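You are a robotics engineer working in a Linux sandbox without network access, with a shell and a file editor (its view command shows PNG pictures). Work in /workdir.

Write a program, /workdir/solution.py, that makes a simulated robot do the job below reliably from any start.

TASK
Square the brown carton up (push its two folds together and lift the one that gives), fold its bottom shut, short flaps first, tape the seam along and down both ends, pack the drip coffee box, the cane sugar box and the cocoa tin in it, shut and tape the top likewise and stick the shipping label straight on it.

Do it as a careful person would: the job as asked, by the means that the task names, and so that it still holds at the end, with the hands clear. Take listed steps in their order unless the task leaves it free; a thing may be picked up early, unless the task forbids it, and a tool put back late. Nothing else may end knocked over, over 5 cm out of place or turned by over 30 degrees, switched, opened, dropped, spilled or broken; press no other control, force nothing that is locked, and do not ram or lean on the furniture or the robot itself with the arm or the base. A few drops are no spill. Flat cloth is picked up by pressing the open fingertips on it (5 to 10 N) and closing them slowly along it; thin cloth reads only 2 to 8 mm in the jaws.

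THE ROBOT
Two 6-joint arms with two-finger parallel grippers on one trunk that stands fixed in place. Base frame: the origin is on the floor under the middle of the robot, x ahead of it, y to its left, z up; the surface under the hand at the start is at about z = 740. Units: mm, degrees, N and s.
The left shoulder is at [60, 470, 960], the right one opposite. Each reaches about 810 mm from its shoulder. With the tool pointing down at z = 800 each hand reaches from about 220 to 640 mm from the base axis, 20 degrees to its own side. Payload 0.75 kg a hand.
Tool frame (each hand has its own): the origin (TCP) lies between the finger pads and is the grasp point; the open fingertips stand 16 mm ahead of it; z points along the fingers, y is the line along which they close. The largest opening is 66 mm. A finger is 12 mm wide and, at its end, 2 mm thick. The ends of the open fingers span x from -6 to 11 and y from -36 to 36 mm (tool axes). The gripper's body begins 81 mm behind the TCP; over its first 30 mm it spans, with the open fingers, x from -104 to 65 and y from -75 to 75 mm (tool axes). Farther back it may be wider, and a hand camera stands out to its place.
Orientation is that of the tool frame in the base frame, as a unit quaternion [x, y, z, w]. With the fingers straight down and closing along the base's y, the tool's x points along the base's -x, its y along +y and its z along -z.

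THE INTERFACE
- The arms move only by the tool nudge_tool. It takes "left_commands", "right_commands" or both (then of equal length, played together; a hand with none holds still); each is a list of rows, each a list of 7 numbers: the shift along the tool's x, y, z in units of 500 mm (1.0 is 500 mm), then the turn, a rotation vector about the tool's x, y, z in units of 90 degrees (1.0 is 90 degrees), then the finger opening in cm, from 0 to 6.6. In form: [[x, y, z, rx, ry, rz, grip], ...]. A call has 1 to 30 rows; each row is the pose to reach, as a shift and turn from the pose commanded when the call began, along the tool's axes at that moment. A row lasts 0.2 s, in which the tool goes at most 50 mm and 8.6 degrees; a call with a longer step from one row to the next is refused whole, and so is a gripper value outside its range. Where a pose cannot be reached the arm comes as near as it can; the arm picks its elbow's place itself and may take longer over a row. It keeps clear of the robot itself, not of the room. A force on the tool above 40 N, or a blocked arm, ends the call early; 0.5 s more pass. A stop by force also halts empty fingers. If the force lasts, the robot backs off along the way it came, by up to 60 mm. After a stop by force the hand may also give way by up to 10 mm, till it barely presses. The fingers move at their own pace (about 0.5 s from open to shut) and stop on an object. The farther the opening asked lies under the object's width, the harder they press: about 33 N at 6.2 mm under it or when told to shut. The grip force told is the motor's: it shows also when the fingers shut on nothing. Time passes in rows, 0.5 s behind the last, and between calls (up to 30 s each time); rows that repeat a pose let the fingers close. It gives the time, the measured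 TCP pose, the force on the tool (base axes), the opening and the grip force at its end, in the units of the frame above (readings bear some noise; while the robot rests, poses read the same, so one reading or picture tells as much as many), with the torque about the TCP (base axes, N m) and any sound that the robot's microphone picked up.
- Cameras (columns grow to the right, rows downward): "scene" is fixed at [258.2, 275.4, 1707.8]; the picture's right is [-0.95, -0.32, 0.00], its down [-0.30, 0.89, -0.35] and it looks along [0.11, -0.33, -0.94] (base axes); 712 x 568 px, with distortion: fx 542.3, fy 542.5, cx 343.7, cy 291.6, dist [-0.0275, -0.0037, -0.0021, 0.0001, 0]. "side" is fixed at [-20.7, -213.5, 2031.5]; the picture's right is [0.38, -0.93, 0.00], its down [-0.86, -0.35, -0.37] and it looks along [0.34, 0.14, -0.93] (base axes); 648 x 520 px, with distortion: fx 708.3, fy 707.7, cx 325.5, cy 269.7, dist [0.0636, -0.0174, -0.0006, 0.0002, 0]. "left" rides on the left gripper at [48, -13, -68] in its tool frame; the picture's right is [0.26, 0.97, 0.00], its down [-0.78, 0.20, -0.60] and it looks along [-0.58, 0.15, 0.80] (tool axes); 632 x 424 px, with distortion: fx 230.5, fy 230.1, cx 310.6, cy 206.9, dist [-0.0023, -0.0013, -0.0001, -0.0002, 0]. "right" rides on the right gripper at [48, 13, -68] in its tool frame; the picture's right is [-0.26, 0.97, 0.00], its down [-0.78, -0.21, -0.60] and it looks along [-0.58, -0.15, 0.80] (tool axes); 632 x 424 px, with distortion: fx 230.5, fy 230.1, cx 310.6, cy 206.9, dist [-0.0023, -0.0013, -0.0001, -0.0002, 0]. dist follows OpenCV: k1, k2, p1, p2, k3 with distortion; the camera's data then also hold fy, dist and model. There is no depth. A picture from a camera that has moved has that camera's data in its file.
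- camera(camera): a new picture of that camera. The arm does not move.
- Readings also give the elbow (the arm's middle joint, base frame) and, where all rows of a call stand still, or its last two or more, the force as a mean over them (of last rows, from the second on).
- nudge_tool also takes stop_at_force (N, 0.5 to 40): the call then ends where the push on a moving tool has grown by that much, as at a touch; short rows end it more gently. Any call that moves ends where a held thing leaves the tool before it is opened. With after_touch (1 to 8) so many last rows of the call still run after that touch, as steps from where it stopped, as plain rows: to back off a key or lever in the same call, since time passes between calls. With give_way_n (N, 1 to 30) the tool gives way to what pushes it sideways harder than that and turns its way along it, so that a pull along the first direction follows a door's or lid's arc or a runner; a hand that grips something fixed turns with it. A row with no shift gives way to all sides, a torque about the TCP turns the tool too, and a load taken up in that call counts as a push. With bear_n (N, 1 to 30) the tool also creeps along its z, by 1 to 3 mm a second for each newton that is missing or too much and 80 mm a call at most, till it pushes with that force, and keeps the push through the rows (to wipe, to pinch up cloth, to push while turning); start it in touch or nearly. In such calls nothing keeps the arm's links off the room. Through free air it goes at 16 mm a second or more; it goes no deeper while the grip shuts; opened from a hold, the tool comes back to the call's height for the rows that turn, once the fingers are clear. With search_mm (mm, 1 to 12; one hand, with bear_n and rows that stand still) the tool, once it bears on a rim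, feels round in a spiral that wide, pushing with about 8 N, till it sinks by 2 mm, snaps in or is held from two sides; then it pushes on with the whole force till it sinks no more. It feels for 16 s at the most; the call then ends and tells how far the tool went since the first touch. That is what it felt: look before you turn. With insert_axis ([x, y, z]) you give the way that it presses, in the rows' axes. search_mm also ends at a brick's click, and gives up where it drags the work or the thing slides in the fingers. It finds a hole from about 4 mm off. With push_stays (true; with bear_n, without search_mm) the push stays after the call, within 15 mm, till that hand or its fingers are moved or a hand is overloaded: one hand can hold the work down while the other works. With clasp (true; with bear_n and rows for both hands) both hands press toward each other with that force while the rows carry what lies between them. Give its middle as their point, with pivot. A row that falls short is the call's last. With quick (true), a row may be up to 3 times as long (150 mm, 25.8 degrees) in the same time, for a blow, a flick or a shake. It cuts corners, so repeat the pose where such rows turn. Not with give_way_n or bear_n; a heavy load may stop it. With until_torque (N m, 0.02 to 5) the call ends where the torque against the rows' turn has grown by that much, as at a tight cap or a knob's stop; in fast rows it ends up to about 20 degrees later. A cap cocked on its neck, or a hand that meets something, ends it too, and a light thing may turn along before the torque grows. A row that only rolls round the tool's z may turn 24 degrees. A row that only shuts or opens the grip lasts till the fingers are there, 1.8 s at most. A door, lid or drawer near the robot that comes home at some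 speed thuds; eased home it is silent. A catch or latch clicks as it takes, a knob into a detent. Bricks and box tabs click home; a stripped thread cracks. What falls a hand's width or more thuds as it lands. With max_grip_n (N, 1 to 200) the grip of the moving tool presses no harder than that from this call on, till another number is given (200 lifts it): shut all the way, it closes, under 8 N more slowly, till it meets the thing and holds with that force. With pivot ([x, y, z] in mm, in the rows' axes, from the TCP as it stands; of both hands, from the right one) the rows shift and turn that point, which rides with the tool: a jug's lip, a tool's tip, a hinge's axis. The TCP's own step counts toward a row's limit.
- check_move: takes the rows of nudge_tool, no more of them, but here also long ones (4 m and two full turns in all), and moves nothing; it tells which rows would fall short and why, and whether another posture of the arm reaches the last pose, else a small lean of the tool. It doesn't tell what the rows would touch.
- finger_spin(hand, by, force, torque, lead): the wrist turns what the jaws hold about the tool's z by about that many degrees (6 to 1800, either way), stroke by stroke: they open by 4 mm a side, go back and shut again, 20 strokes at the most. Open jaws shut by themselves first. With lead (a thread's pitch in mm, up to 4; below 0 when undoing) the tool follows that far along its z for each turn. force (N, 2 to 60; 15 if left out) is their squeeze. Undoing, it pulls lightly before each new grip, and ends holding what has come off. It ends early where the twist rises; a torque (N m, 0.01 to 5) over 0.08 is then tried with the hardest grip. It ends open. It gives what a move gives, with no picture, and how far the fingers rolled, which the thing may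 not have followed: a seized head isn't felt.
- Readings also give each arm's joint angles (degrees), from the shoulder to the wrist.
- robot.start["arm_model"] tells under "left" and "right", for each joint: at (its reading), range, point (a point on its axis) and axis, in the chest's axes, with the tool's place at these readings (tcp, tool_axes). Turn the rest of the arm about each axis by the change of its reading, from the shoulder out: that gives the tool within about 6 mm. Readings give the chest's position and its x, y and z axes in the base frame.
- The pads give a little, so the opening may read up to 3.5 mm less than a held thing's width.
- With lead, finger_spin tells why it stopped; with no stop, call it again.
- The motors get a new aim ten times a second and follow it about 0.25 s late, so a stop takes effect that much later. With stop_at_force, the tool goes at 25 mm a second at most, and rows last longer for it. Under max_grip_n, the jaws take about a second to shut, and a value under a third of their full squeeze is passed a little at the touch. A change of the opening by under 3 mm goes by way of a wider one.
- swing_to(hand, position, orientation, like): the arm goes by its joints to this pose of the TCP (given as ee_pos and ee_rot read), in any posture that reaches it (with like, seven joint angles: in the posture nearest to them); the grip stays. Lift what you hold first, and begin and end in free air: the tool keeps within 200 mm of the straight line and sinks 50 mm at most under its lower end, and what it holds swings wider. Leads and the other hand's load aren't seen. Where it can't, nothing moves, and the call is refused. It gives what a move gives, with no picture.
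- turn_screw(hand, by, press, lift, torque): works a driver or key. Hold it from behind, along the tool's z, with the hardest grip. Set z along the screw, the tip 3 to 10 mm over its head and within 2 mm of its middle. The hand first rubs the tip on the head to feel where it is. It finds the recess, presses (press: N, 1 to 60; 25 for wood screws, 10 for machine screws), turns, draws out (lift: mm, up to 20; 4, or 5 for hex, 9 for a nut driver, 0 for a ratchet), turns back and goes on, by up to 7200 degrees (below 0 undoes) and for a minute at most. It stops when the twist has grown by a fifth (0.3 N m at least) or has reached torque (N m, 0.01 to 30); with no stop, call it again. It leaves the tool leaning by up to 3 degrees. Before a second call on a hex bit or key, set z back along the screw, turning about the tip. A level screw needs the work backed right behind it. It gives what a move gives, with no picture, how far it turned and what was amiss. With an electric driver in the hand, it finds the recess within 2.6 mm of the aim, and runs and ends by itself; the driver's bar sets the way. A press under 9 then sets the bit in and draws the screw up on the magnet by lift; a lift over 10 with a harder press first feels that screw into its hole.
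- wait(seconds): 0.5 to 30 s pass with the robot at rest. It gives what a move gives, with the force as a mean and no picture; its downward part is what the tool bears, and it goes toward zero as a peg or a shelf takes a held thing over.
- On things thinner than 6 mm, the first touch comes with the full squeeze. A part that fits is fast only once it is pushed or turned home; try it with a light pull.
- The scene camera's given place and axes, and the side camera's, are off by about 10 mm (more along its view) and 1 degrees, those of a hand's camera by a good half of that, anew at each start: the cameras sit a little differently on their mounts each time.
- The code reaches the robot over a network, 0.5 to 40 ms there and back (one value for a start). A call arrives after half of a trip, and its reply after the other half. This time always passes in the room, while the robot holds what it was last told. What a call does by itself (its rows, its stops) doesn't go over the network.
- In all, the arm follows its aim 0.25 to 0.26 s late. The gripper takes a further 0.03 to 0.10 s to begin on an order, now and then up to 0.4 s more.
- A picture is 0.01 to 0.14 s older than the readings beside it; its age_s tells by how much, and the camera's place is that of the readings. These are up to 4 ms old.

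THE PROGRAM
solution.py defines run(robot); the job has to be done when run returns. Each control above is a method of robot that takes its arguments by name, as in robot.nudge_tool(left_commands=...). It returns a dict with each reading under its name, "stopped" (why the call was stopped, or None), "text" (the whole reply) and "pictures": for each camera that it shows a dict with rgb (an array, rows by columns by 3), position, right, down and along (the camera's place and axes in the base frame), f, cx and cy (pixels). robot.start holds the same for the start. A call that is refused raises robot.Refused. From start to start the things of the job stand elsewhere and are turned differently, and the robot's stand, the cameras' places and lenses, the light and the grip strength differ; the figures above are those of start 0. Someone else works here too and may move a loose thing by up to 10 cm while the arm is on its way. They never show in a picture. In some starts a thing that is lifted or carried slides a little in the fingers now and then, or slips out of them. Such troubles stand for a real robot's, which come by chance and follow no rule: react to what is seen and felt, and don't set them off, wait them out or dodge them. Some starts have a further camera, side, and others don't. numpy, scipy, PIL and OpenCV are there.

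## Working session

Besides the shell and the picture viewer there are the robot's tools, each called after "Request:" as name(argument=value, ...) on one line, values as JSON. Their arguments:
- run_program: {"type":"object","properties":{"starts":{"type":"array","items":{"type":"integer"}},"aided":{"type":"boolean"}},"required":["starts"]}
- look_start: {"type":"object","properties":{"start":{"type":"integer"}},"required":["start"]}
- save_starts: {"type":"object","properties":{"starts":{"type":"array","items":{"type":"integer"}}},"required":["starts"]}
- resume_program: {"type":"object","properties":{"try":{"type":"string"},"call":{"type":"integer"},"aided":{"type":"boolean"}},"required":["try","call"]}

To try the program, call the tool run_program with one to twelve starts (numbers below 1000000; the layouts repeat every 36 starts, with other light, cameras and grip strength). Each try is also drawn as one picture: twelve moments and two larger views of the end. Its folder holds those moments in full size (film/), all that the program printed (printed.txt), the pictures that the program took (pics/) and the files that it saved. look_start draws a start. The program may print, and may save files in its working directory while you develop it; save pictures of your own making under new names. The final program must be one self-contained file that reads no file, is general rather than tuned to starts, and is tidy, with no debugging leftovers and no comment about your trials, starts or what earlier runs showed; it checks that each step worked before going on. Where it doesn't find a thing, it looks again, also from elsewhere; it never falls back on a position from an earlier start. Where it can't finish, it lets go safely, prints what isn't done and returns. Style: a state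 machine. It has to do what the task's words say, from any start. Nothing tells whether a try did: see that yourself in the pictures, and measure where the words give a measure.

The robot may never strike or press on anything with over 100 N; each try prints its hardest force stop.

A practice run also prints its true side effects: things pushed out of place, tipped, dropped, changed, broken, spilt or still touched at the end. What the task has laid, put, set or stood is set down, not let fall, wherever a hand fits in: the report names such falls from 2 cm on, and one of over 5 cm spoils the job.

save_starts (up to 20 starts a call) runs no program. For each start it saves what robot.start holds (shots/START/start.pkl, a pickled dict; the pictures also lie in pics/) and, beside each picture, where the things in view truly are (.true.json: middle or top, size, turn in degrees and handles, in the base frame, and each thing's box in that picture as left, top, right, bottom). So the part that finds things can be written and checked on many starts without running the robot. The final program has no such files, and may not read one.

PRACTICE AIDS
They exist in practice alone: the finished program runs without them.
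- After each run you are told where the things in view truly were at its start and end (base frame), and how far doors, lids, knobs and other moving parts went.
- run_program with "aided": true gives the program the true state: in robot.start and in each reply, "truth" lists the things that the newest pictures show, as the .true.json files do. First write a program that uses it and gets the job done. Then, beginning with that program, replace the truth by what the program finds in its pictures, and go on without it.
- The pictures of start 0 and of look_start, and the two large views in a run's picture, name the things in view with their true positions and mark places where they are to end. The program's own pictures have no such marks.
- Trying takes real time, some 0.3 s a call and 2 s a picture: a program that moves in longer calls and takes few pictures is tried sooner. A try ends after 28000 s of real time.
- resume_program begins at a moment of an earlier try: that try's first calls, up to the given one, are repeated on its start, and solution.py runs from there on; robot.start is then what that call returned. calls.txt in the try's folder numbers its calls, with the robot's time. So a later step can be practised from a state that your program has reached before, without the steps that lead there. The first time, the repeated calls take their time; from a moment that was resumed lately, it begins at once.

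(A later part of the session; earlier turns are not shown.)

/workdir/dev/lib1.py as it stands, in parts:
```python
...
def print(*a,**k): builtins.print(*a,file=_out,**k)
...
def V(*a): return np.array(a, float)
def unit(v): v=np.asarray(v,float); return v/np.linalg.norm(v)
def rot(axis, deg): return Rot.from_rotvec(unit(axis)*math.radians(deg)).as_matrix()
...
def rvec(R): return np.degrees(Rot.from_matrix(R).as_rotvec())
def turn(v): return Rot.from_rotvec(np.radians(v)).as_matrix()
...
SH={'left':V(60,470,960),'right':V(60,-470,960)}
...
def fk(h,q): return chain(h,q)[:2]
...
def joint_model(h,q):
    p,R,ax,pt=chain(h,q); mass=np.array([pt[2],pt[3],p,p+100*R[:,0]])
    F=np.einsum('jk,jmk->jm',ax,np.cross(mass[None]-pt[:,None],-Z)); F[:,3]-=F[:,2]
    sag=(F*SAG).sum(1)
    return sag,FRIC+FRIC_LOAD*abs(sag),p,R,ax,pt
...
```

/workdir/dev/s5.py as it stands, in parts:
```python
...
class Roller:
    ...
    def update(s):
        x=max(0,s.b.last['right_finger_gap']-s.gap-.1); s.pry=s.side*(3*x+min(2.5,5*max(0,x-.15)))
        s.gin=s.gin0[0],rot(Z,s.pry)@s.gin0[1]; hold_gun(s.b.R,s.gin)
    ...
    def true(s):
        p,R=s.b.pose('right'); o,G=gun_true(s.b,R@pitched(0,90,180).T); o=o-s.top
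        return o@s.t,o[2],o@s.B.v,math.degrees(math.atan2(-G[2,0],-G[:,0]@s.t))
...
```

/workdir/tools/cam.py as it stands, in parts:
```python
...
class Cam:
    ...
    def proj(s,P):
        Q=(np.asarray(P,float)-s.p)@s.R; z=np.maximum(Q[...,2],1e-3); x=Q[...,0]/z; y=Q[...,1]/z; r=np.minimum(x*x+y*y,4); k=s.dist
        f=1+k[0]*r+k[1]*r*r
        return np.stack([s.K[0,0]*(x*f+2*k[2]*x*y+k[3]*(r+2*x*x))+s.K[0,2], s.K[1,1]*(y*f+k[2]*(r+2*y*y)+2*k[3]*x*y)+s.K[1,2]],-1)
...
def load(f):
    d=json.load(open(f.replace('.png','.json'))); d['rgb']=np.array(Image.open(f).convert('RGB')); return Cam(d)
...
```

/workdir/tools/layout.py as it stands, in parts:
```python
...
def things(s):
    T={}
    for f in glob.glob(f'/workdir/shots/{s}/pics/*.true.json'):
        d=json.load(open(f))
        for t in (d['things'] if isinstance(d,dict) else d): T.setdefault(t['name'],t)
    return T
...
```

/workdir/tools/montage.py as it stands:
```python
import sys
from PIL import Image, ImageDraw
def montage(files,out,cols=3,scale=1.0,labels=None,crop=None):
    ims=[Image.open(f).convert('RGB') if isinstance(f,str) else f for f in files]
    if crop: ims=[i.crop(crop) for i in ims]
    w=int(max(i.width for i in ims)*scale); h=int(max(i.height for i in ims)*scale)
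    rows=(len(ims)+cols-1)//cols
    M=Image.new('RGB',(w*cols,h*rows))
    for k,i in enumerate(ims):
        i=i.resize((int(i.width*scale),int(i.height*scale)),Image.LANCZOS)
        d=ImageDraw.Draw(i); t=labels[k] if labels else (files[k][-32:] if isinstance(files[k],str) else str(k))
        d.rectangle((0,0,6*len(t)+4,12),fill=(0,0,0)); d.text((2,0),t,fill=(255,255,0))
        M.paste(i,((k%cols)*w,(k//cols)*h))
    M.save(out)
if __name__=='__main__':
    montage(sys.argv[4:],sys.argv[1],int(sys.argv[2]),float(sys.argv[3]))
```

Request:
run_program(starts=[120,5,22], aided=true)

```text
start 120: the program ran to its end; ended at 112 s after 113 calls; force stops 0; side effects: none; picture: runs/050_start120/film.png
truly, at the start (base frame, mm): brown carton middle [433.0, -47.0, 742.0], turned -90.0 degrees; drip coffee box middle [317.0, 152.0, 761.0], turned -160.0 degrees; brown carton inside top [388.0, -47.0, 818.0], turned -90.0 degrees; cane sugar box middle [403.0, 263.0, 755.0], turned -139.0 degrees; cocoa tin middle [599.0, 94.0, 760.0], turned 92.0 degrees; shipping label middle [531.0, 258.0, 815.0], turned -90.0 degrees; brown carton front bottom flap middle [344.0, -47.0, 742.0], turned to 0.0 degrees (shut 90.0, open 0.0); brown carton left bottom flap middle [348.0, -17.0, 748.0], turned to 0.0 degrees (shut 90.0, open 0.0); brown carton back bottom flap middle [344.0, -197.0, 751.0], turned to 0.0 degrees (shut 90.0, open 0.0); brown carton left wall middle [433.0, -17.0, 748.0], turned to 2.0 degrees (shut 90.0, open 0.0); brown carton back wall middle [433.0, -197.0, 751.0], turned to 178.0 degrees (shut 90.0, open 0.0); brown carton left top flap middle [518.0, -17.0, 748.0], turned to 0.0 degrees (shut 90.0, open 0.0); brown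 carton front top flap middle [522.0, -47.0, 742.0], turned to 0.0 degrees (shut 90.0, open 0.0); brown carton back top flap middle [522.0, -197.0, 751.0], turned to 0.0 degrees (shut 90.0, open 0.0); label feeder middle [564.0, 258.0, 777.0], turned -90.0 degrees
truly, at the end (base frame, mm): brown carton middle [433.0, -47.0, 742.0], turned -90.0 degrees; drip coffee box middle [317.0, 152.0, 761.0], turned -160.0 degrees; brown carton inside top [388.0, -47.0, 818.0], turned -90.0 degrees; cane sugar box middle [403.0, 263.0, 755.0], turned -139.0 degrees; cocoa tin middle [599.0, 94.0, 760.0], turned 92.0 degrees; shipping label middle [531.0, 258.0, 815.0], turned -90.0 degrees; red tape gun middle [457.0, -458.0, 769.0], turned 10.0 degrees
truly, parts that move: brown carton front bottom flap turns from 90 (shut) to 0 (open) degrees: 0 at the start, 0 to 0 on the way, 0 at the end; brown carton left bottom flap turns from 90 (shut) to 0 (open) degrees: 0 at the start, 0 to 0 on the way, 0 at the end; brown carton back bottom flap turns from 90 (shut) to 0 (open) degrees: 0 at the start, 0 to 0 on the way, 0 at the end; brown carton left wall turns from 90 (shut) to 0 (open) degrees: 2 at the start, 2 to 2 on the way, 2 at the end; brown carton back wall turns from 90 (shut) to 0 (open) degrees: 178 at the start, 178 to 178 on the way, 178 at the end; brown carton left top flap turns from 90 (shut) to 0 (open) degrees: 0 at the start, 0 to 0 on the way, 0 at the end; brown carton front top flap turns from 90 (shut) to 0 (open) degrees: 0 at the start, 0 to 0 on the way, 0 at the end; brown carton back top flap turns from 90 (shut) to 0 (open) degrees: 0 at the start, 0 to 0 on the way, 0 at the end

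start 5: the program ran to its end; ended at 141 s after 122 calls; force stops 0; side effects: none; picture: runs/050_start5/film.png
truly, at the start (base frame, mm): brown carton middle [369.0, -114.0, 742.0], turned -99.0 degrees; drip coffee box middle [415.0, 275.0, 761.0], turned 12.0 degrees; brown carton inside top [325.0, -106.0, 818.0], turned -99.0 degrees; cane sugar box middle [421.0, 144.0, 755.0], turned 179.0 degrees; cocoa tin middle [583.0, -57.0, 760.0], turned -129.0 degrees; shipping label middle [559.0, 182.0, 815.0], turned -78.0 degrees; brown carton left wall middle [374.0, -84.0, 748.0], turned to 2.0 degrees (shut 90.0, open 0.0); brown carton left bottom flap middle [290.0, -70.0, 748.0], turned to 0.0 degrees (shut 90.0, open 0.0); brown carton front bottom flap middle [281.0, -99.0, 742.0], turned to 0.0 degrees (shut 90.0, open 0.0); brown carton back wall middle [345.0, -262.0, 751.0], turned to 178.0 degrees (shut 90.0, open 0.0); brown carton back bottom flap middle [257.0, -247.0, 751.0], turned to 0.0 degrees (shut 90.0, open 0.0); brown carton left top flap middle [457.0, -98.0, 748.0], turned to 0.0 degrees (shut 90.0, open 0.0); label feeder middle [592.0, 188.0, 777.0], turned -78.0 degrees; brown carton front top flap middle [456.0, -128.0, 742.0], turned to 0.0 degrees (shut 90.0, open 0.0); brown carton back top flap middle [432.0, -276.0, 751.0], turned to 0.0 degrees (shut 90.0, open 0.0)
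truly, at the end (base frame, mm): brown carton middle [369.0, -114.0, 742.0], turned -99.0 degrees; drip coffee box middle [415.0, 275.0, 761.0], turned 12.0 degrees; brown carton inside top [325.0, -106.0, 818.0], turned -99.0 degrees; cane sugar box middle [421.0, 144.0, 755.0], turned 179.0 degrees; cocoa tin middle [583.0, -57.0, 760.0], turned -129.0 degrees; shipping label middle [559.0, 182.0, 815.0], turned -78.0 degrees
truly, parts that move: brown carton left wall turns from 90 (shut) to 0 (open) degrees: 2 at the start, 2 to 2 on the way, 2 at the end; brown carton left bottom flap turns from 90 (shut) to 0 (open) degrees: 0 at the start, 0 to 0 on the way, 0 at the end; brown carton front bottom flap turns from 90 (shut) to 0 (open) degrees: 0 at the start, 0 to 0 on the way, 0 at the end; brown carton back wall turns from 90 (shut) to 0 (open) degrees: 178 at the start, 178 to 178 on the way, 178 at the end; brown carton back bottom flap turns from 90 (shut) to 0 (open) degrees: 0 at the start, 0 to 0 on the way, 0 at the end; brown carton left top flap turns from 90 (shut) to 0 (open) degrees: 0 at the start, 0 to 0 on the way, 0 at the end; brown carton front top flap turns from 90 (shut) to 0 (open) degrees: 0 at the start, 0 to 0 on the way, 0 at the end; brown carton back top flap turns from 90 (shut) to 0 (open) degrees: 0 at the start, 0 to 0 on the way, 0 at the end

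start 22: the program ran to its end; ended at 136 s after 121 calls; force stops 0; side effects: none; picture: runs/050_start22/film.png
truly, at the start (base frame, mm): brown carton middle [495.0, -105.0, 742.0], turned -92.0 degrees; drip coffee box middle [413.0, 121.0, 761.0], turned -94.0 degrees; brown carton inside top [450.0, -104.0, 818.0], turned -92.0 degrees; cane sugar box middle [408.0, 286.0, 755.0], turned 96.0 degrees; cocoa tin middle [523.0, 109.0, 760.0], turned -174.0 degrees; shipping label middle [597.0, 265.0, 815.0], turned -121.0 degrees; brown carton left bottom flap middle [411.0, -73.0, 748.0], turned to 0.0 degrees (shut 90.0, open 0.0); brown carton front bottom flap middle [406.0, -103.0, 742.0], turned to 0.0 degrees (shut 90.0, open 0.0); brown carton back bottom flap middle [402.0, -253.0, 751.0], turned to 0.0 degrees (shut 90.0, open 0.0); brown carton left wall middle [495.0, -75.0, 748.0], turned to 2.0 degrees (shut 90.0, open 0.0); brown carton back wall middle [491.0, -255.0, 751.0], turned to 178.0 degrees (shut 90.0, open 0.0); brown carton left top flap middle [580.0, -77.0, 748.0], turned to 0.0 degrees (shut 90.0, open 0.0); brown carton front top flap middle [583.0, -108.0, 742.0], turned to 0.0 degrees (shut 90.0, open 0.0); brown carton back top flap middle [579.0, -257.0, 751.0], turned to 0.0 degrees (shut 90.0, open 0.0); label feeder middle [625.0, 248.0, 777.0], turned -121.0 degrees
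truly, at the end (base frame, mm): brown carton middle [495.0, -105.0, 742.0], turned -92.0 degrees; drip coffee box middle [413.0, 121.0, 761.0], turned -94.0 degrees; brown carton inside top [450.0, -104.0, 818.0], turned -92.0 degrees; cane sugar box middle [408.0, 286.0, 755.0], turned 96.0 degrees; cocoa tin middle [523.0, 109.0, 760.0], turned -174.0 degrees; shipping label middle [597.0, 265.0, 815.0], turned -121.0 degrees
truly, parts that move: brown carton left bottom flap turns from 90 (shut) to 0 (open) degrees: 0 at the start, 0 to 0 on the way, 0 at the end; brown carton front bottom flap turns from 90 (shut) to 0 (open) degrees: 0 at the start, 0 to 0 on the way, 0 at the end; brown carton back bottom flap turns from 90 (shut) to 0 (open) degrees: 0 at the start, 0 to 0 on the way, 0 at the end; brown carton left wall turns from 90 (shut) to 0 (open) degrees: 2 at the start, 2 to 2 on the way, 2 at the end; brown carton back wall turns from 90 (shut) to 0 (open) degrees: 178 at the start, 178 to 178 on the way, 178 at the end; brown carton left top flap turns from 90 (shut) to 0 (open) degrees: 0 at the start, 0 to 0 on the way, 0 at the end; brown carton front top flap turns from 90 (shut) to 0 (open) degrees: 0 at the start, 0 to 0 on the way, 0 at the end; brown carton back top flap turns from 90 (shut) to 0 (open) degrees: 0 at the start, 0 to 0 on the way, 0 at the end
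```

```bash
cd /workdir; ls runs | tail -3; grep -c . runs/050*/out.txt; grep -h -E 'refus|CLEAR|calls' runs/050*/out.txt | cut -c1-150; ls runs/050_start5/pics | head -12 | tr '\n' ' '; cat $(ls runs/050_start5/pics/*left.json | tail -1) | tr -d ' \n' | cut -c1-700; python3 tools/montage.py view/m.png 4 0.47 $(ls runs/050_start5/pics/*left.png | sed -n '3,8p') $(ls runs/050_start22/pics/*right.png | sed -n '3,8p')
```

```text
050_start120
050_start22
050_start5
runs/050_start120/out.txt:2
runs/050_start22/out.txt:2
runs/050_start5/out.txt:2
calls 113 t 112.3
calls 121 t 136.2
calls 122 t 140.9
000_left.json 000_left.png 000_right.json 000_right.png 000_scene.json 000_scene.png 000_side.json 000_side.png 003_scene.json 003_scene.png 004_side.json 004_side.png {"position":[379.9,-15.6,1101.1],"right":[-0.8634,0.4878,-0.1294],"down":[0.5028,0.8535,-0.1366],"along":[0.0439,-0.183,-0.9822],"f":230.5,"cx":310.6,"cy":206.9,"fy":230.1,"dist":[-0.0023,-0.0013,-0.0001,-0.0002,0],"model":"radial","age_s":0.033}
```

View /workdir/view/m.png

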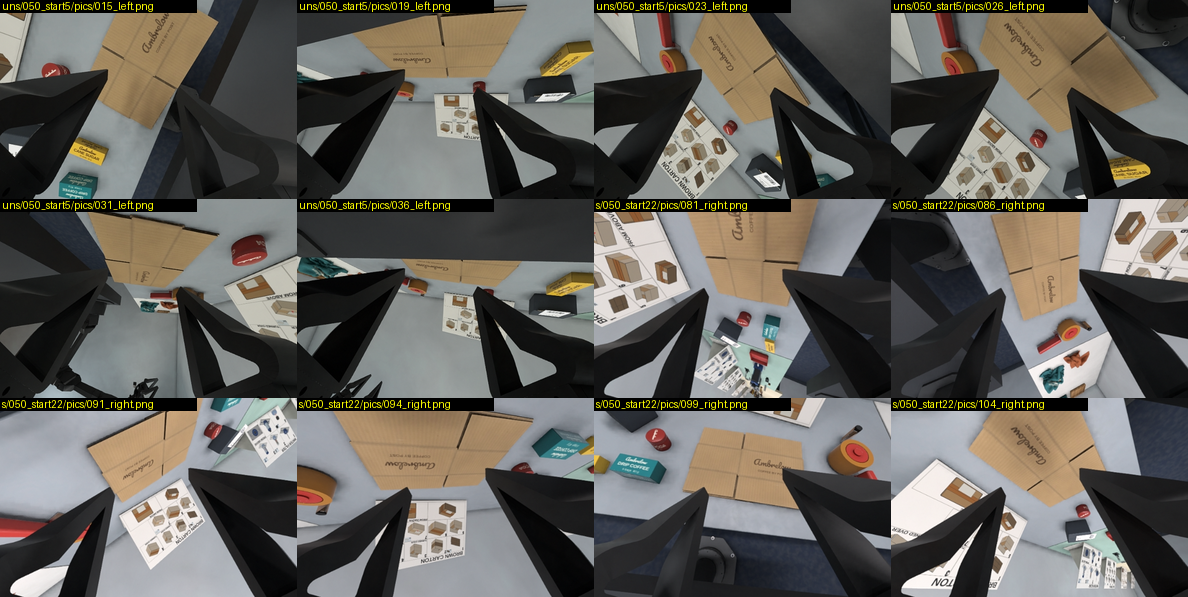

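```bash
cd /workdir; cat > tools/col.py <<'E'
import sys; sys.path.insert(0,'tools')
exec(open('tools/cam.py').read())
import glob,builtins
from layout import things
D={}
for s in range(36):
    T=things(s)
    for f in glob.glob(f'shots/{s}/pics/*.png'):
        c=load(f); im=c.rgb.astype(float)+4; L=np.log(im); A=np.dstack([L[...,0]-L[...,1],L[...,2]-L[...,1]])
        ok=(im.mean(2)>70)&(np.linalg.norm(A,axis=2)<.22); ref=np.median(A[ok],0) if ok.sum()>1000 else np.zeros(2)
        D.setdefault('ref',[]).append([*ref,np.median(im[ok])]); A-=ref; seen={t['name'] for t in (lambda d:d['things'] if isinstance(d,dict) else d)(json.load(open(f.replace('.png','.true.json'))))}
        def put(n,P):
            uv=c.proj(P).round().astype(int); k=(uv[:,0]>=0)&(uv[:,0]<im.shape[1])&(uv[:,1]>=0)&(uv[:,1]<im.shape[0])
            if k.sum()<10: return
            a=A[uv[k,1],uv[k,0]]; v=im[uv[k,1],uv[k,0]].max(1); m=np.median(a,0)
            if np.linalg.norm(m)>.25: D.setdefault(n,[]).append([*m,np.median(v)])
        if 'left' in f or 'right' in f:
            if 'brown carton' in seen and 'brown carton back wall' in T: put('carton_hand',V(*T['brown carton back wall']['centre'])+np.random.uniform(-40,40,(50,3))*V(1,1,0))
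            continue
        for n in('drip coffee box','cane sugar box','cocoa tin','brown carton back wall'):
            if n in seen: t=T[n]; put(n,V(*t['centre'])+Z*t.get('size',[0,0,0])[2]/2+np.random.uniform(-14,14,(50,3))*V(1,1,0))
        if 'red tape gun' in seen:
            t=T['red tape gun']; put('handle',V(*t['handles'][0])+Z*10+np.random.uniform(-6,6,(50,3))*V(1,1,0))
for n,v in D.items():
    v=np.array(v); builtins.print(n,len(v),*[np.round(np.percentile(v[:,k],[3,20,50,80,97]),2).tolist() for k in range(3)])
E
python3 tools/col.py
```

```text
ref 144 [-0.1, -0.07, -0.04, -0.02, 0.03] [-0.07, -0.02, 0.01, 0.03, 0.07] [138.58, 151.0, 162.5, 176.0, 189.0]
brown carton back wall 56 [0.21, 0.21, 0.22, 0.23, 0.24] [-0.34, -0.34, -0.33, -0.32, -0.3] [111.12, 145.0, 158.5, 175.0, 207.6]
carton_hand 43 [0.21, 0.22, 0.22, 0.23, 0.24] [-0.34, -0.34, -0.33, -0.32, -0.32] [132.93, 154.2, 168.5, 178.1, 190.0]
drip coffee box 46 [-0.7, -0.55, -0.44, -0.36, -0.29] [-0.03, -0.02, -0.01, -0.0, 0.02] [113.68, 135.5, 151.0, 165.0, 174.5]
cane sugar box 62 [0.08, 0.17, 0.21, 0.23, 0.25] [-0.95, -0.81, -0.71, -0.5, -0.26] [93.24, 171.6, 196.0, 220.8, 254.02]
cocoa tin 63 [0.36, 0.45, 0.59, 0.84, 0.92] [-0.11, -0.1, -0.07, -0.05, -0.03] [94.02, 145.6, 168.0, 182.3, 210.33]
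handle 9 [0.62, 0.81, 0.85, 0.93, 1.01] [-0.12, -0.1, -0.07, -0.06, -0.05] [150.08, 163.0, 188.0, 230.0, 239.48]
```

```bash
cd /workdir; mkdir -p src; cat > tools/vis0.py <<'E'
import re, math, pickle, json, os, glob, sys
import numpy as np, cv2
from scipy.spatial.transform import Rotation as Rot
from scipy.optimize import least_squares
from PIL import Image
G={}; exec(open('/workdir/dev/lib1.py').read(),G); globals().update({k:v for k,v in G.items() if k!='print'})
def loadpic(f):
    d=json.load(open(f.replace('.png','.json'))); d['rgb']=np.array(Image.open(f).convert('RGB')); return d
class Pic:
    def __init__(s,d):
        u,_,vt=np.linalg.svd(np.column_stack([d['right'],d['down'],d['along']])); s.p=V(*d['position']); s.R=u@vt; s.rgb=d['rgb']; s.f=d['f']
        s.K=np.array([[d['f'],0,d['cx']],[0,d.get('fy',d['f']),d['cy']],[0,0,1.]]); s.dist=V(*d.get('dist',[0]*5))
        s.im=im=cv2.GaussianBlur(s.rgb.astype('f4'),(0,0),.7)+4; L=np.log(im); A=np.dstack([L[...,0]-L[...,1],L[...,2]-L[...,1]]); s.val=im.max(2)
        ok=(s.val>80)&(s.val<250)&(np.linalg.norm(A-(-.04,.01),axis=2)<.2); s.A=A-np.median(A[ok],0); s.white=np.median(s.val[ok])
    def brown(s):
        a,b=s.A[...,0],s.A[...,1]; return (a>.1)&(b<-.17)&(a>-b*.45)&(a<-b*1.2)&(s.val>30)
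    def outline(s,mask,n=350):
        m=cv2.morphologyEx(mask.astype('u1'),cv2.MORPH_CLOSE,np.ones((3,3),'u1'))
        C=[c[:,0] for c in cv2.findContours(m,cv2.RETR_EXTERNAL,cv2.CHAIN_APPROX_NONE)[0] if cv2.contourArea(c)>600]
        P=np.vstack(C).astype('f4'); T=np.vstack([np.roll(c,3,0)-np.roll(c,-3,0) for c in C]); N=T[:,::-1]*(1,-1)/np.maximum(np.linalg.norm(T,axis=1),1e-3)[:,None]
        h,w=m.shape; k=np.flatnonzero((P.min(1)>3)&(P[:,0]<w-4)&(P[:,1]<h-4)); k=k[::max(1,len(k)//n)]; P,N=P[k],N[k]
        t=np.arange(-3,4.1,.5); Q=(P[:,None]+N[:,None]*t[:,None]).astype('f4'); c=cv2.remap(s.im,Q[...,0],Q[...,1],cv2.INTER_LINEAR,borderMode=cv2.BORDER_REPLICATE)
        d=c[:,-1]-c[:,0]; x=np.clip(((c[:,-1:]-c)*d[:,None]).sum(2)/np.maximum((d*d).sum(1),1)[:,None],0,1)
        P=P+N*(t[0]-.25+.5*x.sum(1))[:,None]; out=c[:,-1]; free=(out.max(1)>.55*s.white)&(out.min(1)>.68*out.max(1))
        return cv2.undistortPoints(P.reshape(-1,1,2).astype(float),s.K,s.dist).reshape(-1,2)*s.f,free,P
def hull_dist(pts,Q):
    H=Q[cv2.convexHull(Q.astype('f4'),returnPoints=False)[:,0]]; E=np.roll(H,-1,0)-H; N=E[:,::-1]*(1,-1)/np.maximum(np.linalg.norm(E,axis=1),1e-6)[:,None]
    return (pts@N.T-(H*N).sum(1)).max(1)
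def block(x,y,z): return np.array([[i,j,k] for i in x for j in y for k in z],float)
E
cat > tools/cal1.py <<'E'
exec(open('/workdir/tools/vis0.py').read())
out={}
for st in(120,5,22):
    d=f'runs/050_start{st}'; L=pickle.load(open(d+'/log.pkl','rb')); T={}
    for k,a,r in L:
        t=r.get('truth') or []; T.update({x['name']:x for x in (t['things'] if isinstance(t,dict) else t)})
    p=V(*T['brown carton back wall']['pivot']); q=V(*T['brown carton left wall']['pivot']); u=unit((p-q)*V(1,1,0)); c=((p+q)/2+75*u)*V(1,1,0); yaw=math.degrees(math.atan2(u[1],u[0]))
    print(st,p,q,c,yaw)
    M=block((-181,181),(-126,126),(741,749))@rot(Z,yaw).T+c
    cams=[int(l.split()[0]) for l in open(d+'/calls.txt') if 'camera' in l][2:]; fs=sorted(f for f in glob.glob(d+'/pics/*.png') if ('left' in f or 'right' in f) and '/000' not in f); R={k:r for k,a,r in L}; obs=[]; ims=[]
    for n,f in zip(cams,fs):
        h='left' if 'left' in f else 'right'; r=R[n-1]; pc=Pic(loadpic(f))
        try: pts,free,px=pc.outline(pc.brown())
        except ValueError: continue
        def res(x):
            Q=(M-pc.p-x[:3])@(turn(x[3:])@pc.R); e=hull_dist(pts,Q[:,:2]/np.maximum(Q[:,2:],20)*pc.f); return np.where(free|(e>-1.5),e,-1.5)
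        x=np.zeros(6)
        for sc in(20,8,3,1):
            s=least_squares(lambda x:np.r_[(lambda e:np.sign(e)*np.sqrt(np.log1p((e/sc)**2)))(res(x))*.5,x/V(12,12,12,5,5,5)],x); x=s.x
        e=res(x); good=(abs(e)<1.4); J=s.jac; C=np.linalg.inv(J.T@J)
        tp,tR=V(*r[h+'_ee_pos']),Rot.from_quat(r[h+'_ee_rot']).as_matrix()
        obs.append(dict(h=h,q=np.delete(V(*r[h+'_joint angles']),2),tp=tp,tR=tR,p=pc.p,R=pc.R,x=x,C=C,pts=pts[good],f=pc.f,M=M,c=c,yaw=yaw,file=f,dir=[a for k,a,r in L if k==n][0][h]['dir']))
        if st==5: print(h[0],x,np.sqrt(np.diag(C)),good.sum(),'%.2f'%e[good].std(),tR.T@(pc.p-tp),fk(h,obs[-1]['q'])[0]-tp)
        im=pc.rgb[:,:,::-1].copy()
        for a,g,fr in zip(px,good,free): cv2.circle(im,tuple(a.round().astype(int)),1,(0,255,0) if g else (0,0,255) if fr else (255,0,0),-1)
        ims.append(im[:260])
    out[st]=obs
    if st==22: cv2.imwrite('view/m.png',np.vstack([np.hstack(ims[i:i+2]) for i in(0,2,16)]))
pickle.dump(out,open('view/cal.pkl','wb'))
E
python3 tools/cal1.py | cut -c1-150
```

```text
120 [ 433. -302.  749.] [433. -92. 749.] [ 433. -272.    0.] -90.0
5 [ 328. -365.  749.] [ 362. -158.  749.] [ 332.8 -335.5    0. ] -99.3276145106676
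l [  12.  -113.1  -10.7   -3.6    2.8   -4.3] [5.5 3.7 3.2 0.6 0.7 0.7] 168 0.40 [ 47.1 -13.3 -66.7] [ 0.4  0.1 -0.5]
l [-20.8 -78.6 -22.9  -9.6   1.5   3.1] [4.  7.2 4.4 1.2 0.6 0.2] 177 0.59 [ 48.  -11.8 -67. ] [ 0.5 -0.6 -0.3]
l [ -23.3 -126.1   -4.3   -1.5   -0.5   -2.4] [1.4 3.5 2.5 0.4 0.3 0.4] 231 0.73 [ 47.8 -13.9 -67.7] [ 0.1 -0.5  0.2]
l [  9.7 -53.2 -20.1 -11.7   5.1  -4. ] [3.2 6.8 6.1 1.2 0.6 0.3] 112 0.64 [ 48.2 -12.9 -67.3] [ 0.3 -0.6  0.1]
l [  8.2 -27.7 -47.4 -20.5   8.4   2.2] [4.  5.  6.3 1.1 1.1 0.3] 84 0.40 [ 48.4 -12.8 -67.1] [ 0.4 -0.1 -0.9]
l [ -21.4 -142.5    7.6    1.     0.6    0.4] [2.6 0.5 1.  0.2 0.4 0.3] 214 0.46 [ 47.4 -13.  -66.6] [ 0.3 -0.1 -0.6]
l [ 14.3 -80.6  -9.5  -3.    0.5  -9.3] [8.9 6.4 6.9 0.4 1.  1. ] 194 0.52 [ 48.1 -13.7 -67.3] [ 0.4 -0.4  0. ]
l [-13.2 -58.5 -18.3  -6.5   1.2   1.9] [3.5 3.2 3.6 0.5 0.6 0.2] 149 0.52 [ 47.  -13.2 -66.9] [-0.2 -0.4 -0. ]
l [  -1.  -133.   -32.8   -4.8    2.    -2. ] [3.8 1.6 5.9 0.7 0.7 0.2] 181 0.64 [ 46.9 -12.2 -66.6] [ 0.7 -0.2 -0.8]
l [  1.4 -91.3  -3.8  -2.7   2.4  -2.8] [4.3 2.6 2.3 0.3 0.6 0.3] 100 0.63 [ 47.6 -12.1 -66.8] [ 0.6 -0.4  0. ]
l [ -20.2 -138.8    5.     0.7    0.8   -0.1] [3.2 1.3 1.5 0.2 0.5 0.2] 188 0.64 [ 47.5 -12.4 -66.8] [ 0.4  0.2 -0.6]
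l [ 17.  -64.8  -4.2  -4.8   3.1  -5.4] [4.1 3.6 3.3 0.4 0.8 0.4] 84 0.53 [ 47.1 -13.3 -66.8] [ 0.5 -0.2 -0.1]
l [ -8.6 -66.7 -35.1 -13.2   3.6   0.7] [1.3 5.5 5.  1.1 0.3 0.1] 192 0.46 [ 47.6 -11.7 -67.2] [ 0.6 -0.2 -0. ]
l [ 12.4 -67.   -7.9  -5.8   3.3  -3.7] [4.8 2.7 2.9 0.4 0.7 0.3] 116 0.54 [ 46.4 -12.5 -66.9] [ 0.6 -0.2 -0.2]
l [  1.5 -78.2 -15.8  -5.8   2.3  -2.4] [5.3 3.4 3.  0.4 0.7 0.3] 93 0.52 [ 47.9 -12.7 -66.7] [-0.  -0.5  0.3]
r [-12.9 -20.4  -6.1 -14.    1.2  -7.4] [10.4 11.   2.4  1.4  1.6  0.7] 92 0.61 [ 47.2  12.7 -68.3] [ 0.  -0.1 -0. ]
r [ -2.2 -22.8 -23.4  -5.    2.  -15.7] [ 9.2 11.   5.8  1.1  2.   1.2] 25 0.69 [ 47.9  13.3 -67.9] [0.  0.3 0.2]
r [  0.9 -18.8   5.  -19.2   2.1  -3.2] [5.3 6.8 3.3 1.  0.9 0.2] 158 0.46 [ 48.1  12.  -67.9] [ 0.4  0.  -0.1]
r [ 67.7 -40.  -62.3 -18.1  14.9  -6.6] [1.7 2.  4.8 0.6 0.7 0.4] 85 0.65 [ 48.   12.9 -68.1] [-0.   0.4 -0.3]
r [ -14.1 -134.4   10.1   -0.8   -0.4    0.3] [2.9 1.6 0.6 0.2 0.5 0.2] 425 0.59 [ 47.9  12.5 -68.1] [ 0.1  0.1 -0.5]
r [-22.7 -18.4  18.9 -18.6  -1.   -1.1] [3.1 7.  2.5 0.9 0.5 0.1] 356 0.52 [ 47.4  12.3 -68.2] [ 0.4  0.6 -0.2]
r [ 13.5 -20.1 -46.2   7.4   7.3 -24.7] [ 5.  10.9  6.3  0.9  1.5  1.2] 32 0.72 [ 47.   12.4 -68.2] [0.2 0.6 0.7]
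r [ 12.6 -24.2   4.  -12.5   4.3   4.2] [ 9.8 10.3  2.7  1.2  1.4  0.6] 71 0.69 [ 47.7  12.7 -67.8] [ 0.1  0.1 -0.3]
r [  2.2 -47.2  -5.3  -2.6   0.2 -12.5] [8.9 7.9 7.  0.5 1.1 1.1] 181 0.53 [ 47.5  12.9 -68.1] [-0.2  0.1 -0.4]
r [-29.6 -28.1  -9.2  -9.   -1.9  -5.6] [ 1.4 10.5  4.3  1.1  0.5  0.5] 194 0.67 [ 47.5  13.  -68. ] [0.4 0.4 0.4]
r [-10.3 -77.2  -7.8  -6.4   1.5  -5.1] [1.6 4.3 3.3 0.6 0.4 0.4] 161 0.57 [ 47.3  13.2 -68.4] [0.3 0.4 0.2]
r [-26.  -18.2 -21.1  -7.6  -2.2  -8.1] [10.3 11.3  8.5  1.1  1.   0.9] 119 0.65 [ 47.   12.5 -68. ] [0.2 0.2 0. ]
r [-16.6 -34.3   1.5 -14.6  -0.1   2.5] [5.3 5.7 2.8 0.8 0.8 0.2] 203 0.58 [ 48.   12.9 -68.3] [0.6 0.6 0.2]
r [-11.3 -51.6   2.1  -8.6   2.   -6. ] [3.5 8.8 4.2 1.  0.5 0.4] 196 0.63 [ 47.1  12.9 -68.2] [-0.1  0.3  0. ]
r [ -4.5   5.5 -67.6   1.    6.7   2.5] [7.2 9.2 4.2 0.6 1.9 0.8] 71 0.51 [ 47.4  12.8 -67.9] [ 0.3 -0.2  0.1]
22 [ 488. -360.  749.] [ 493. -150.  749.] [ 488.7 -330.     0. ] -91.36392753160293
```

View /workdir/view/m.png

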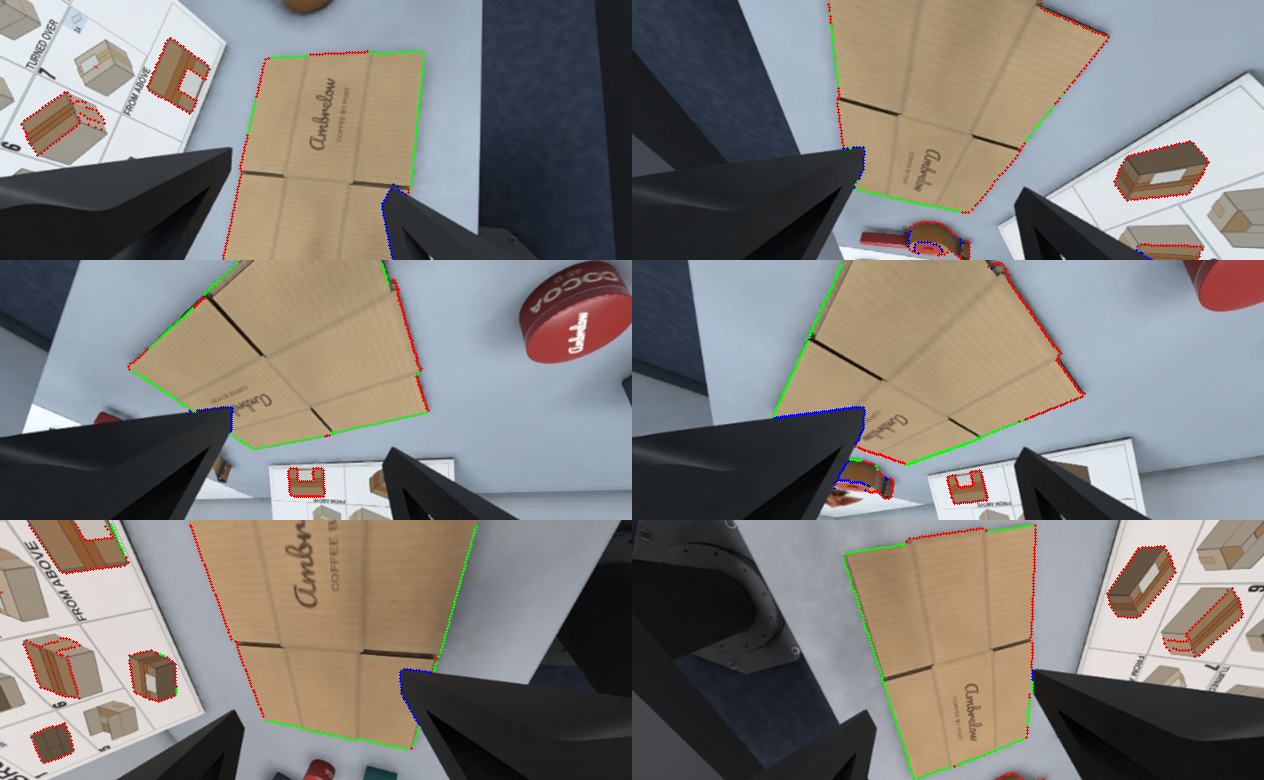

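```bash
cd /workdir; python3 - <<'E'
s=open('tools/cal1.py').read()
s=s.replace("c=((p+q)/2+75*u)*V(1,1,0)","c=((p+q)/2-75*u)*V(1,1,0)")
s=s.replace("M=block((-181,181),(-126,126),(741,749))@rot(Z,yaw).T+c","M=FLAT@rot(Z,yaw).T+c")
s=s.replace("e=hull_dist(pts,Q[:,:2]/np.maximum(Q[:,2:],20)*pc.f)","e=np.min([hull_dist(pts,k) for k in Q[...,:2]/np.maximum(Q[...,2:],20)*pc.f],0)")
s=s.replace(",tR.T@(pc.p-tp),fk(h,obs[-1]['q'])[0]-tp)",")").replace("if st==5: print","if st==5 and len(obs)%2: print")
open('tools/cal1.py','w').write(s)
open('tools/vis0.py','a').write('''FLAT=np.array([block((-181,181),(-50,50),(740.5,750)),block((-177,-33),(-123,123),(745,750)),block((-27,177),(-126.5,126.5),(748,752)),block((-177,27),(-126.5,126.5),(740,744)),block((33,177),(-123,123),(742,746))])
''')
E
python3 tools/cal1.py | cut -c1-150
cat > tools/cal2.py <<'E'
exec(open('/workdir/tools/vis0.py').read())
O=pickle.load(open('view/cal.pkl','rb')); O={s:[o for o in v if len(o['pts'])>110 and abs(o['x'][:3]).max()<45] for s,v in O.items()}
for v in O.values():
    for o in v: o['W']=np.linalg.cholesky(np.linalg.inv(o['C']+np.diag(V(1,1,1,.15,.15,.15)**2))).T; o['sag']=joint_model(o['h'],o['q'])[0]
def fit(use):
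    def res(x,detail=False):
        r=[]; k=12; g=x[:12]
        for s,v in O.items():
            c=x[k:k+3]; k+=3; r+=list(c/V(.6,.6,.3))
            for h in SH:
                a=x[k:k+21]; k+=21; r+=list(a/np.r_[[3]*6,6,6,6,.7,.7,.7,[use.get('base',1e-3)]*3,[use.get('tilt',1e-3)]*3,[use.get('gain',1e-4)]*3])
                for o in v:
                    if o['h']!=h: continue
                    q=o['q']; sg=o['sag']; dq=a[:6]+g[:6]*sg*use.get('sag',0)+g[6:]*(np.tanh(sg/.03) if use.get('play')==1 else o['dir'])*bool(use.get('play')); dq[1:3]+=a[18:20]*sg[1:3]; dq[4]+=a[20]*sg[4]
                    p0,R0_=fk(h,q); p,R=fk(h,q+dq); B=turn(a[15:18]); p=SH[h]+B@(p-SH[h])+a[12:15]; R=B@R
                    cp=p+R@(R0_.T@(o['p']-p0)+a[6:9]); cR=R@turn(a[9:12])@R0_.T@o['R']
                    Cz=rot(Z,-c[2]); cp=o['c']+Cz@(cp-o['c']-V(c[0],c[1],0)); cR=Cz@cR
                    e=np.r_[cp-o['p']-o['x'][:3],rvec(cR@(turn(o['x'][3:])@o['R']).T)]; o['e']=e; o['chi']=np.linalg.norm(o['W']@e); r+=list(o['W']@e)
        return np.r_[r,g/10]
    s=least_squares(res,np.zeros(12+45*len(O)),loss='soft_l1',f_scale=2,max_nfev=12); res(s.x); E=np.array([o['e'] for v in O.values() for o in v])
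    np.set_printoptions(precision=2); print(use,'cost %.0f'%s.cost,'n',len(E),'med|e|',np.median(abs(E),0),'chi',np.percentile([o['chi'] for v in O.values() for o in v],[50,90]),'g',s.x[:12]); return s.x
for use in eval(sys.argv[1]): x=fit(use)
np.set_printoptions(precision=1)
for i in range(len(O)):
    for j in(0,1): print(x[12+45*i+3+21*j:][:21])
E
time python3 tools/cal2.py "[{},{'sag':1},{'sag':1,'play':1},{'sag':1,'play':2},{'sag':1,'play':1,'base':4,'tilt':1}]"
```

```text
120 [ 433. -302.  749.] [433. -92. 749.] [ 433. -122.    0.] -90.0
5 [ 328. -365.  749.] [ 362. -158.  749.] [ 357.2 -187.5    0. ] -99.3276145106676
l [1.7 3.1 3.7 0.3 0.2 0.7] [1.8 1.4 1.5 0.3 0.4 0.1] 297 0.44
l [-3.9  0.4  3.  -0.  -0.2  0.6] [0.9 2.5 1.4 0.3 0.2 0.3] 270 0.38
l [-2.8 -0.1  2.9  0.3 -0.1  0.7] [1.4 2.6 1.  0.4 0.3 0.1] 152 0.39
l [-4.4  1.5  2.6 -0.  -0.1  0.3] [3.4 4.5 3.2 0.3 0.4 0.5] 261 0.42
l [ 3.2  3.   3.2 -0.1  0.2  0.2] [2.8 1.  1.6 0.2 0.5 0.1] 255 0.44
l [-2.4  0.   4.2  1.   0.2  0.5] [2.8 1.1 1.3 0.2 0.4 0.2] 243 0.42
l [ 0.2  0.5  5.  -0.1  0.6  0.3] [1.  2.1 0.8 0.3 0.2 0.1] 306 0.38
l [-2.9 -0.6  3.3  0.8 -0.   0.7] [3.8 2.2 1.5 0.3 0.5 0.2] 198 0.34
r [-5.7  0.5 11.9  0.7  0.7 -0.8] [2.6 1.  1.8 0.2 0.5 0.1] 206 0.33
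r [-2.4  4.7 15.3  1.2 -0.2 -0.9] [1.  3.  2.1 0.4 0.3 0.2] 232 0.42
r [  2.1 -11.6  10.   -0.   -0.1  -0.9] [1.5 2.9 1.3 0.4 0.3 0.1] 538 0.39
r [ 3.4 -4.8  9.9  0.5  0.4 -0.9] [3.9 2.9 1.8 0.4 0.5 0.2] 158 0.34
r [-11.6  -0.8   6.4   1.2   0.1  -0.6] [1.3 1.6 2.3 0.3 0.3 0.2] 257 0.36
r [ -2.8 -20.9   3.9   1.4   1.1  -0.5] [3.1 1.2 2.6 0.2 0.5 0.2] 256 0.37
r [-12.7   6.6   6.6   0.8  -0.9  -1.1] [1.6 4.7 1.5 0.5 0.3 0.3] 267 0.35
22 [ 488. -360.  749.] [ 493. -150.  749.] [ 492.3 -180.     0. ] -91.36392753160293
Still running in the background as job /tmp/bash_jobs.1000/1ad48d391d49 (pid 7866).
```

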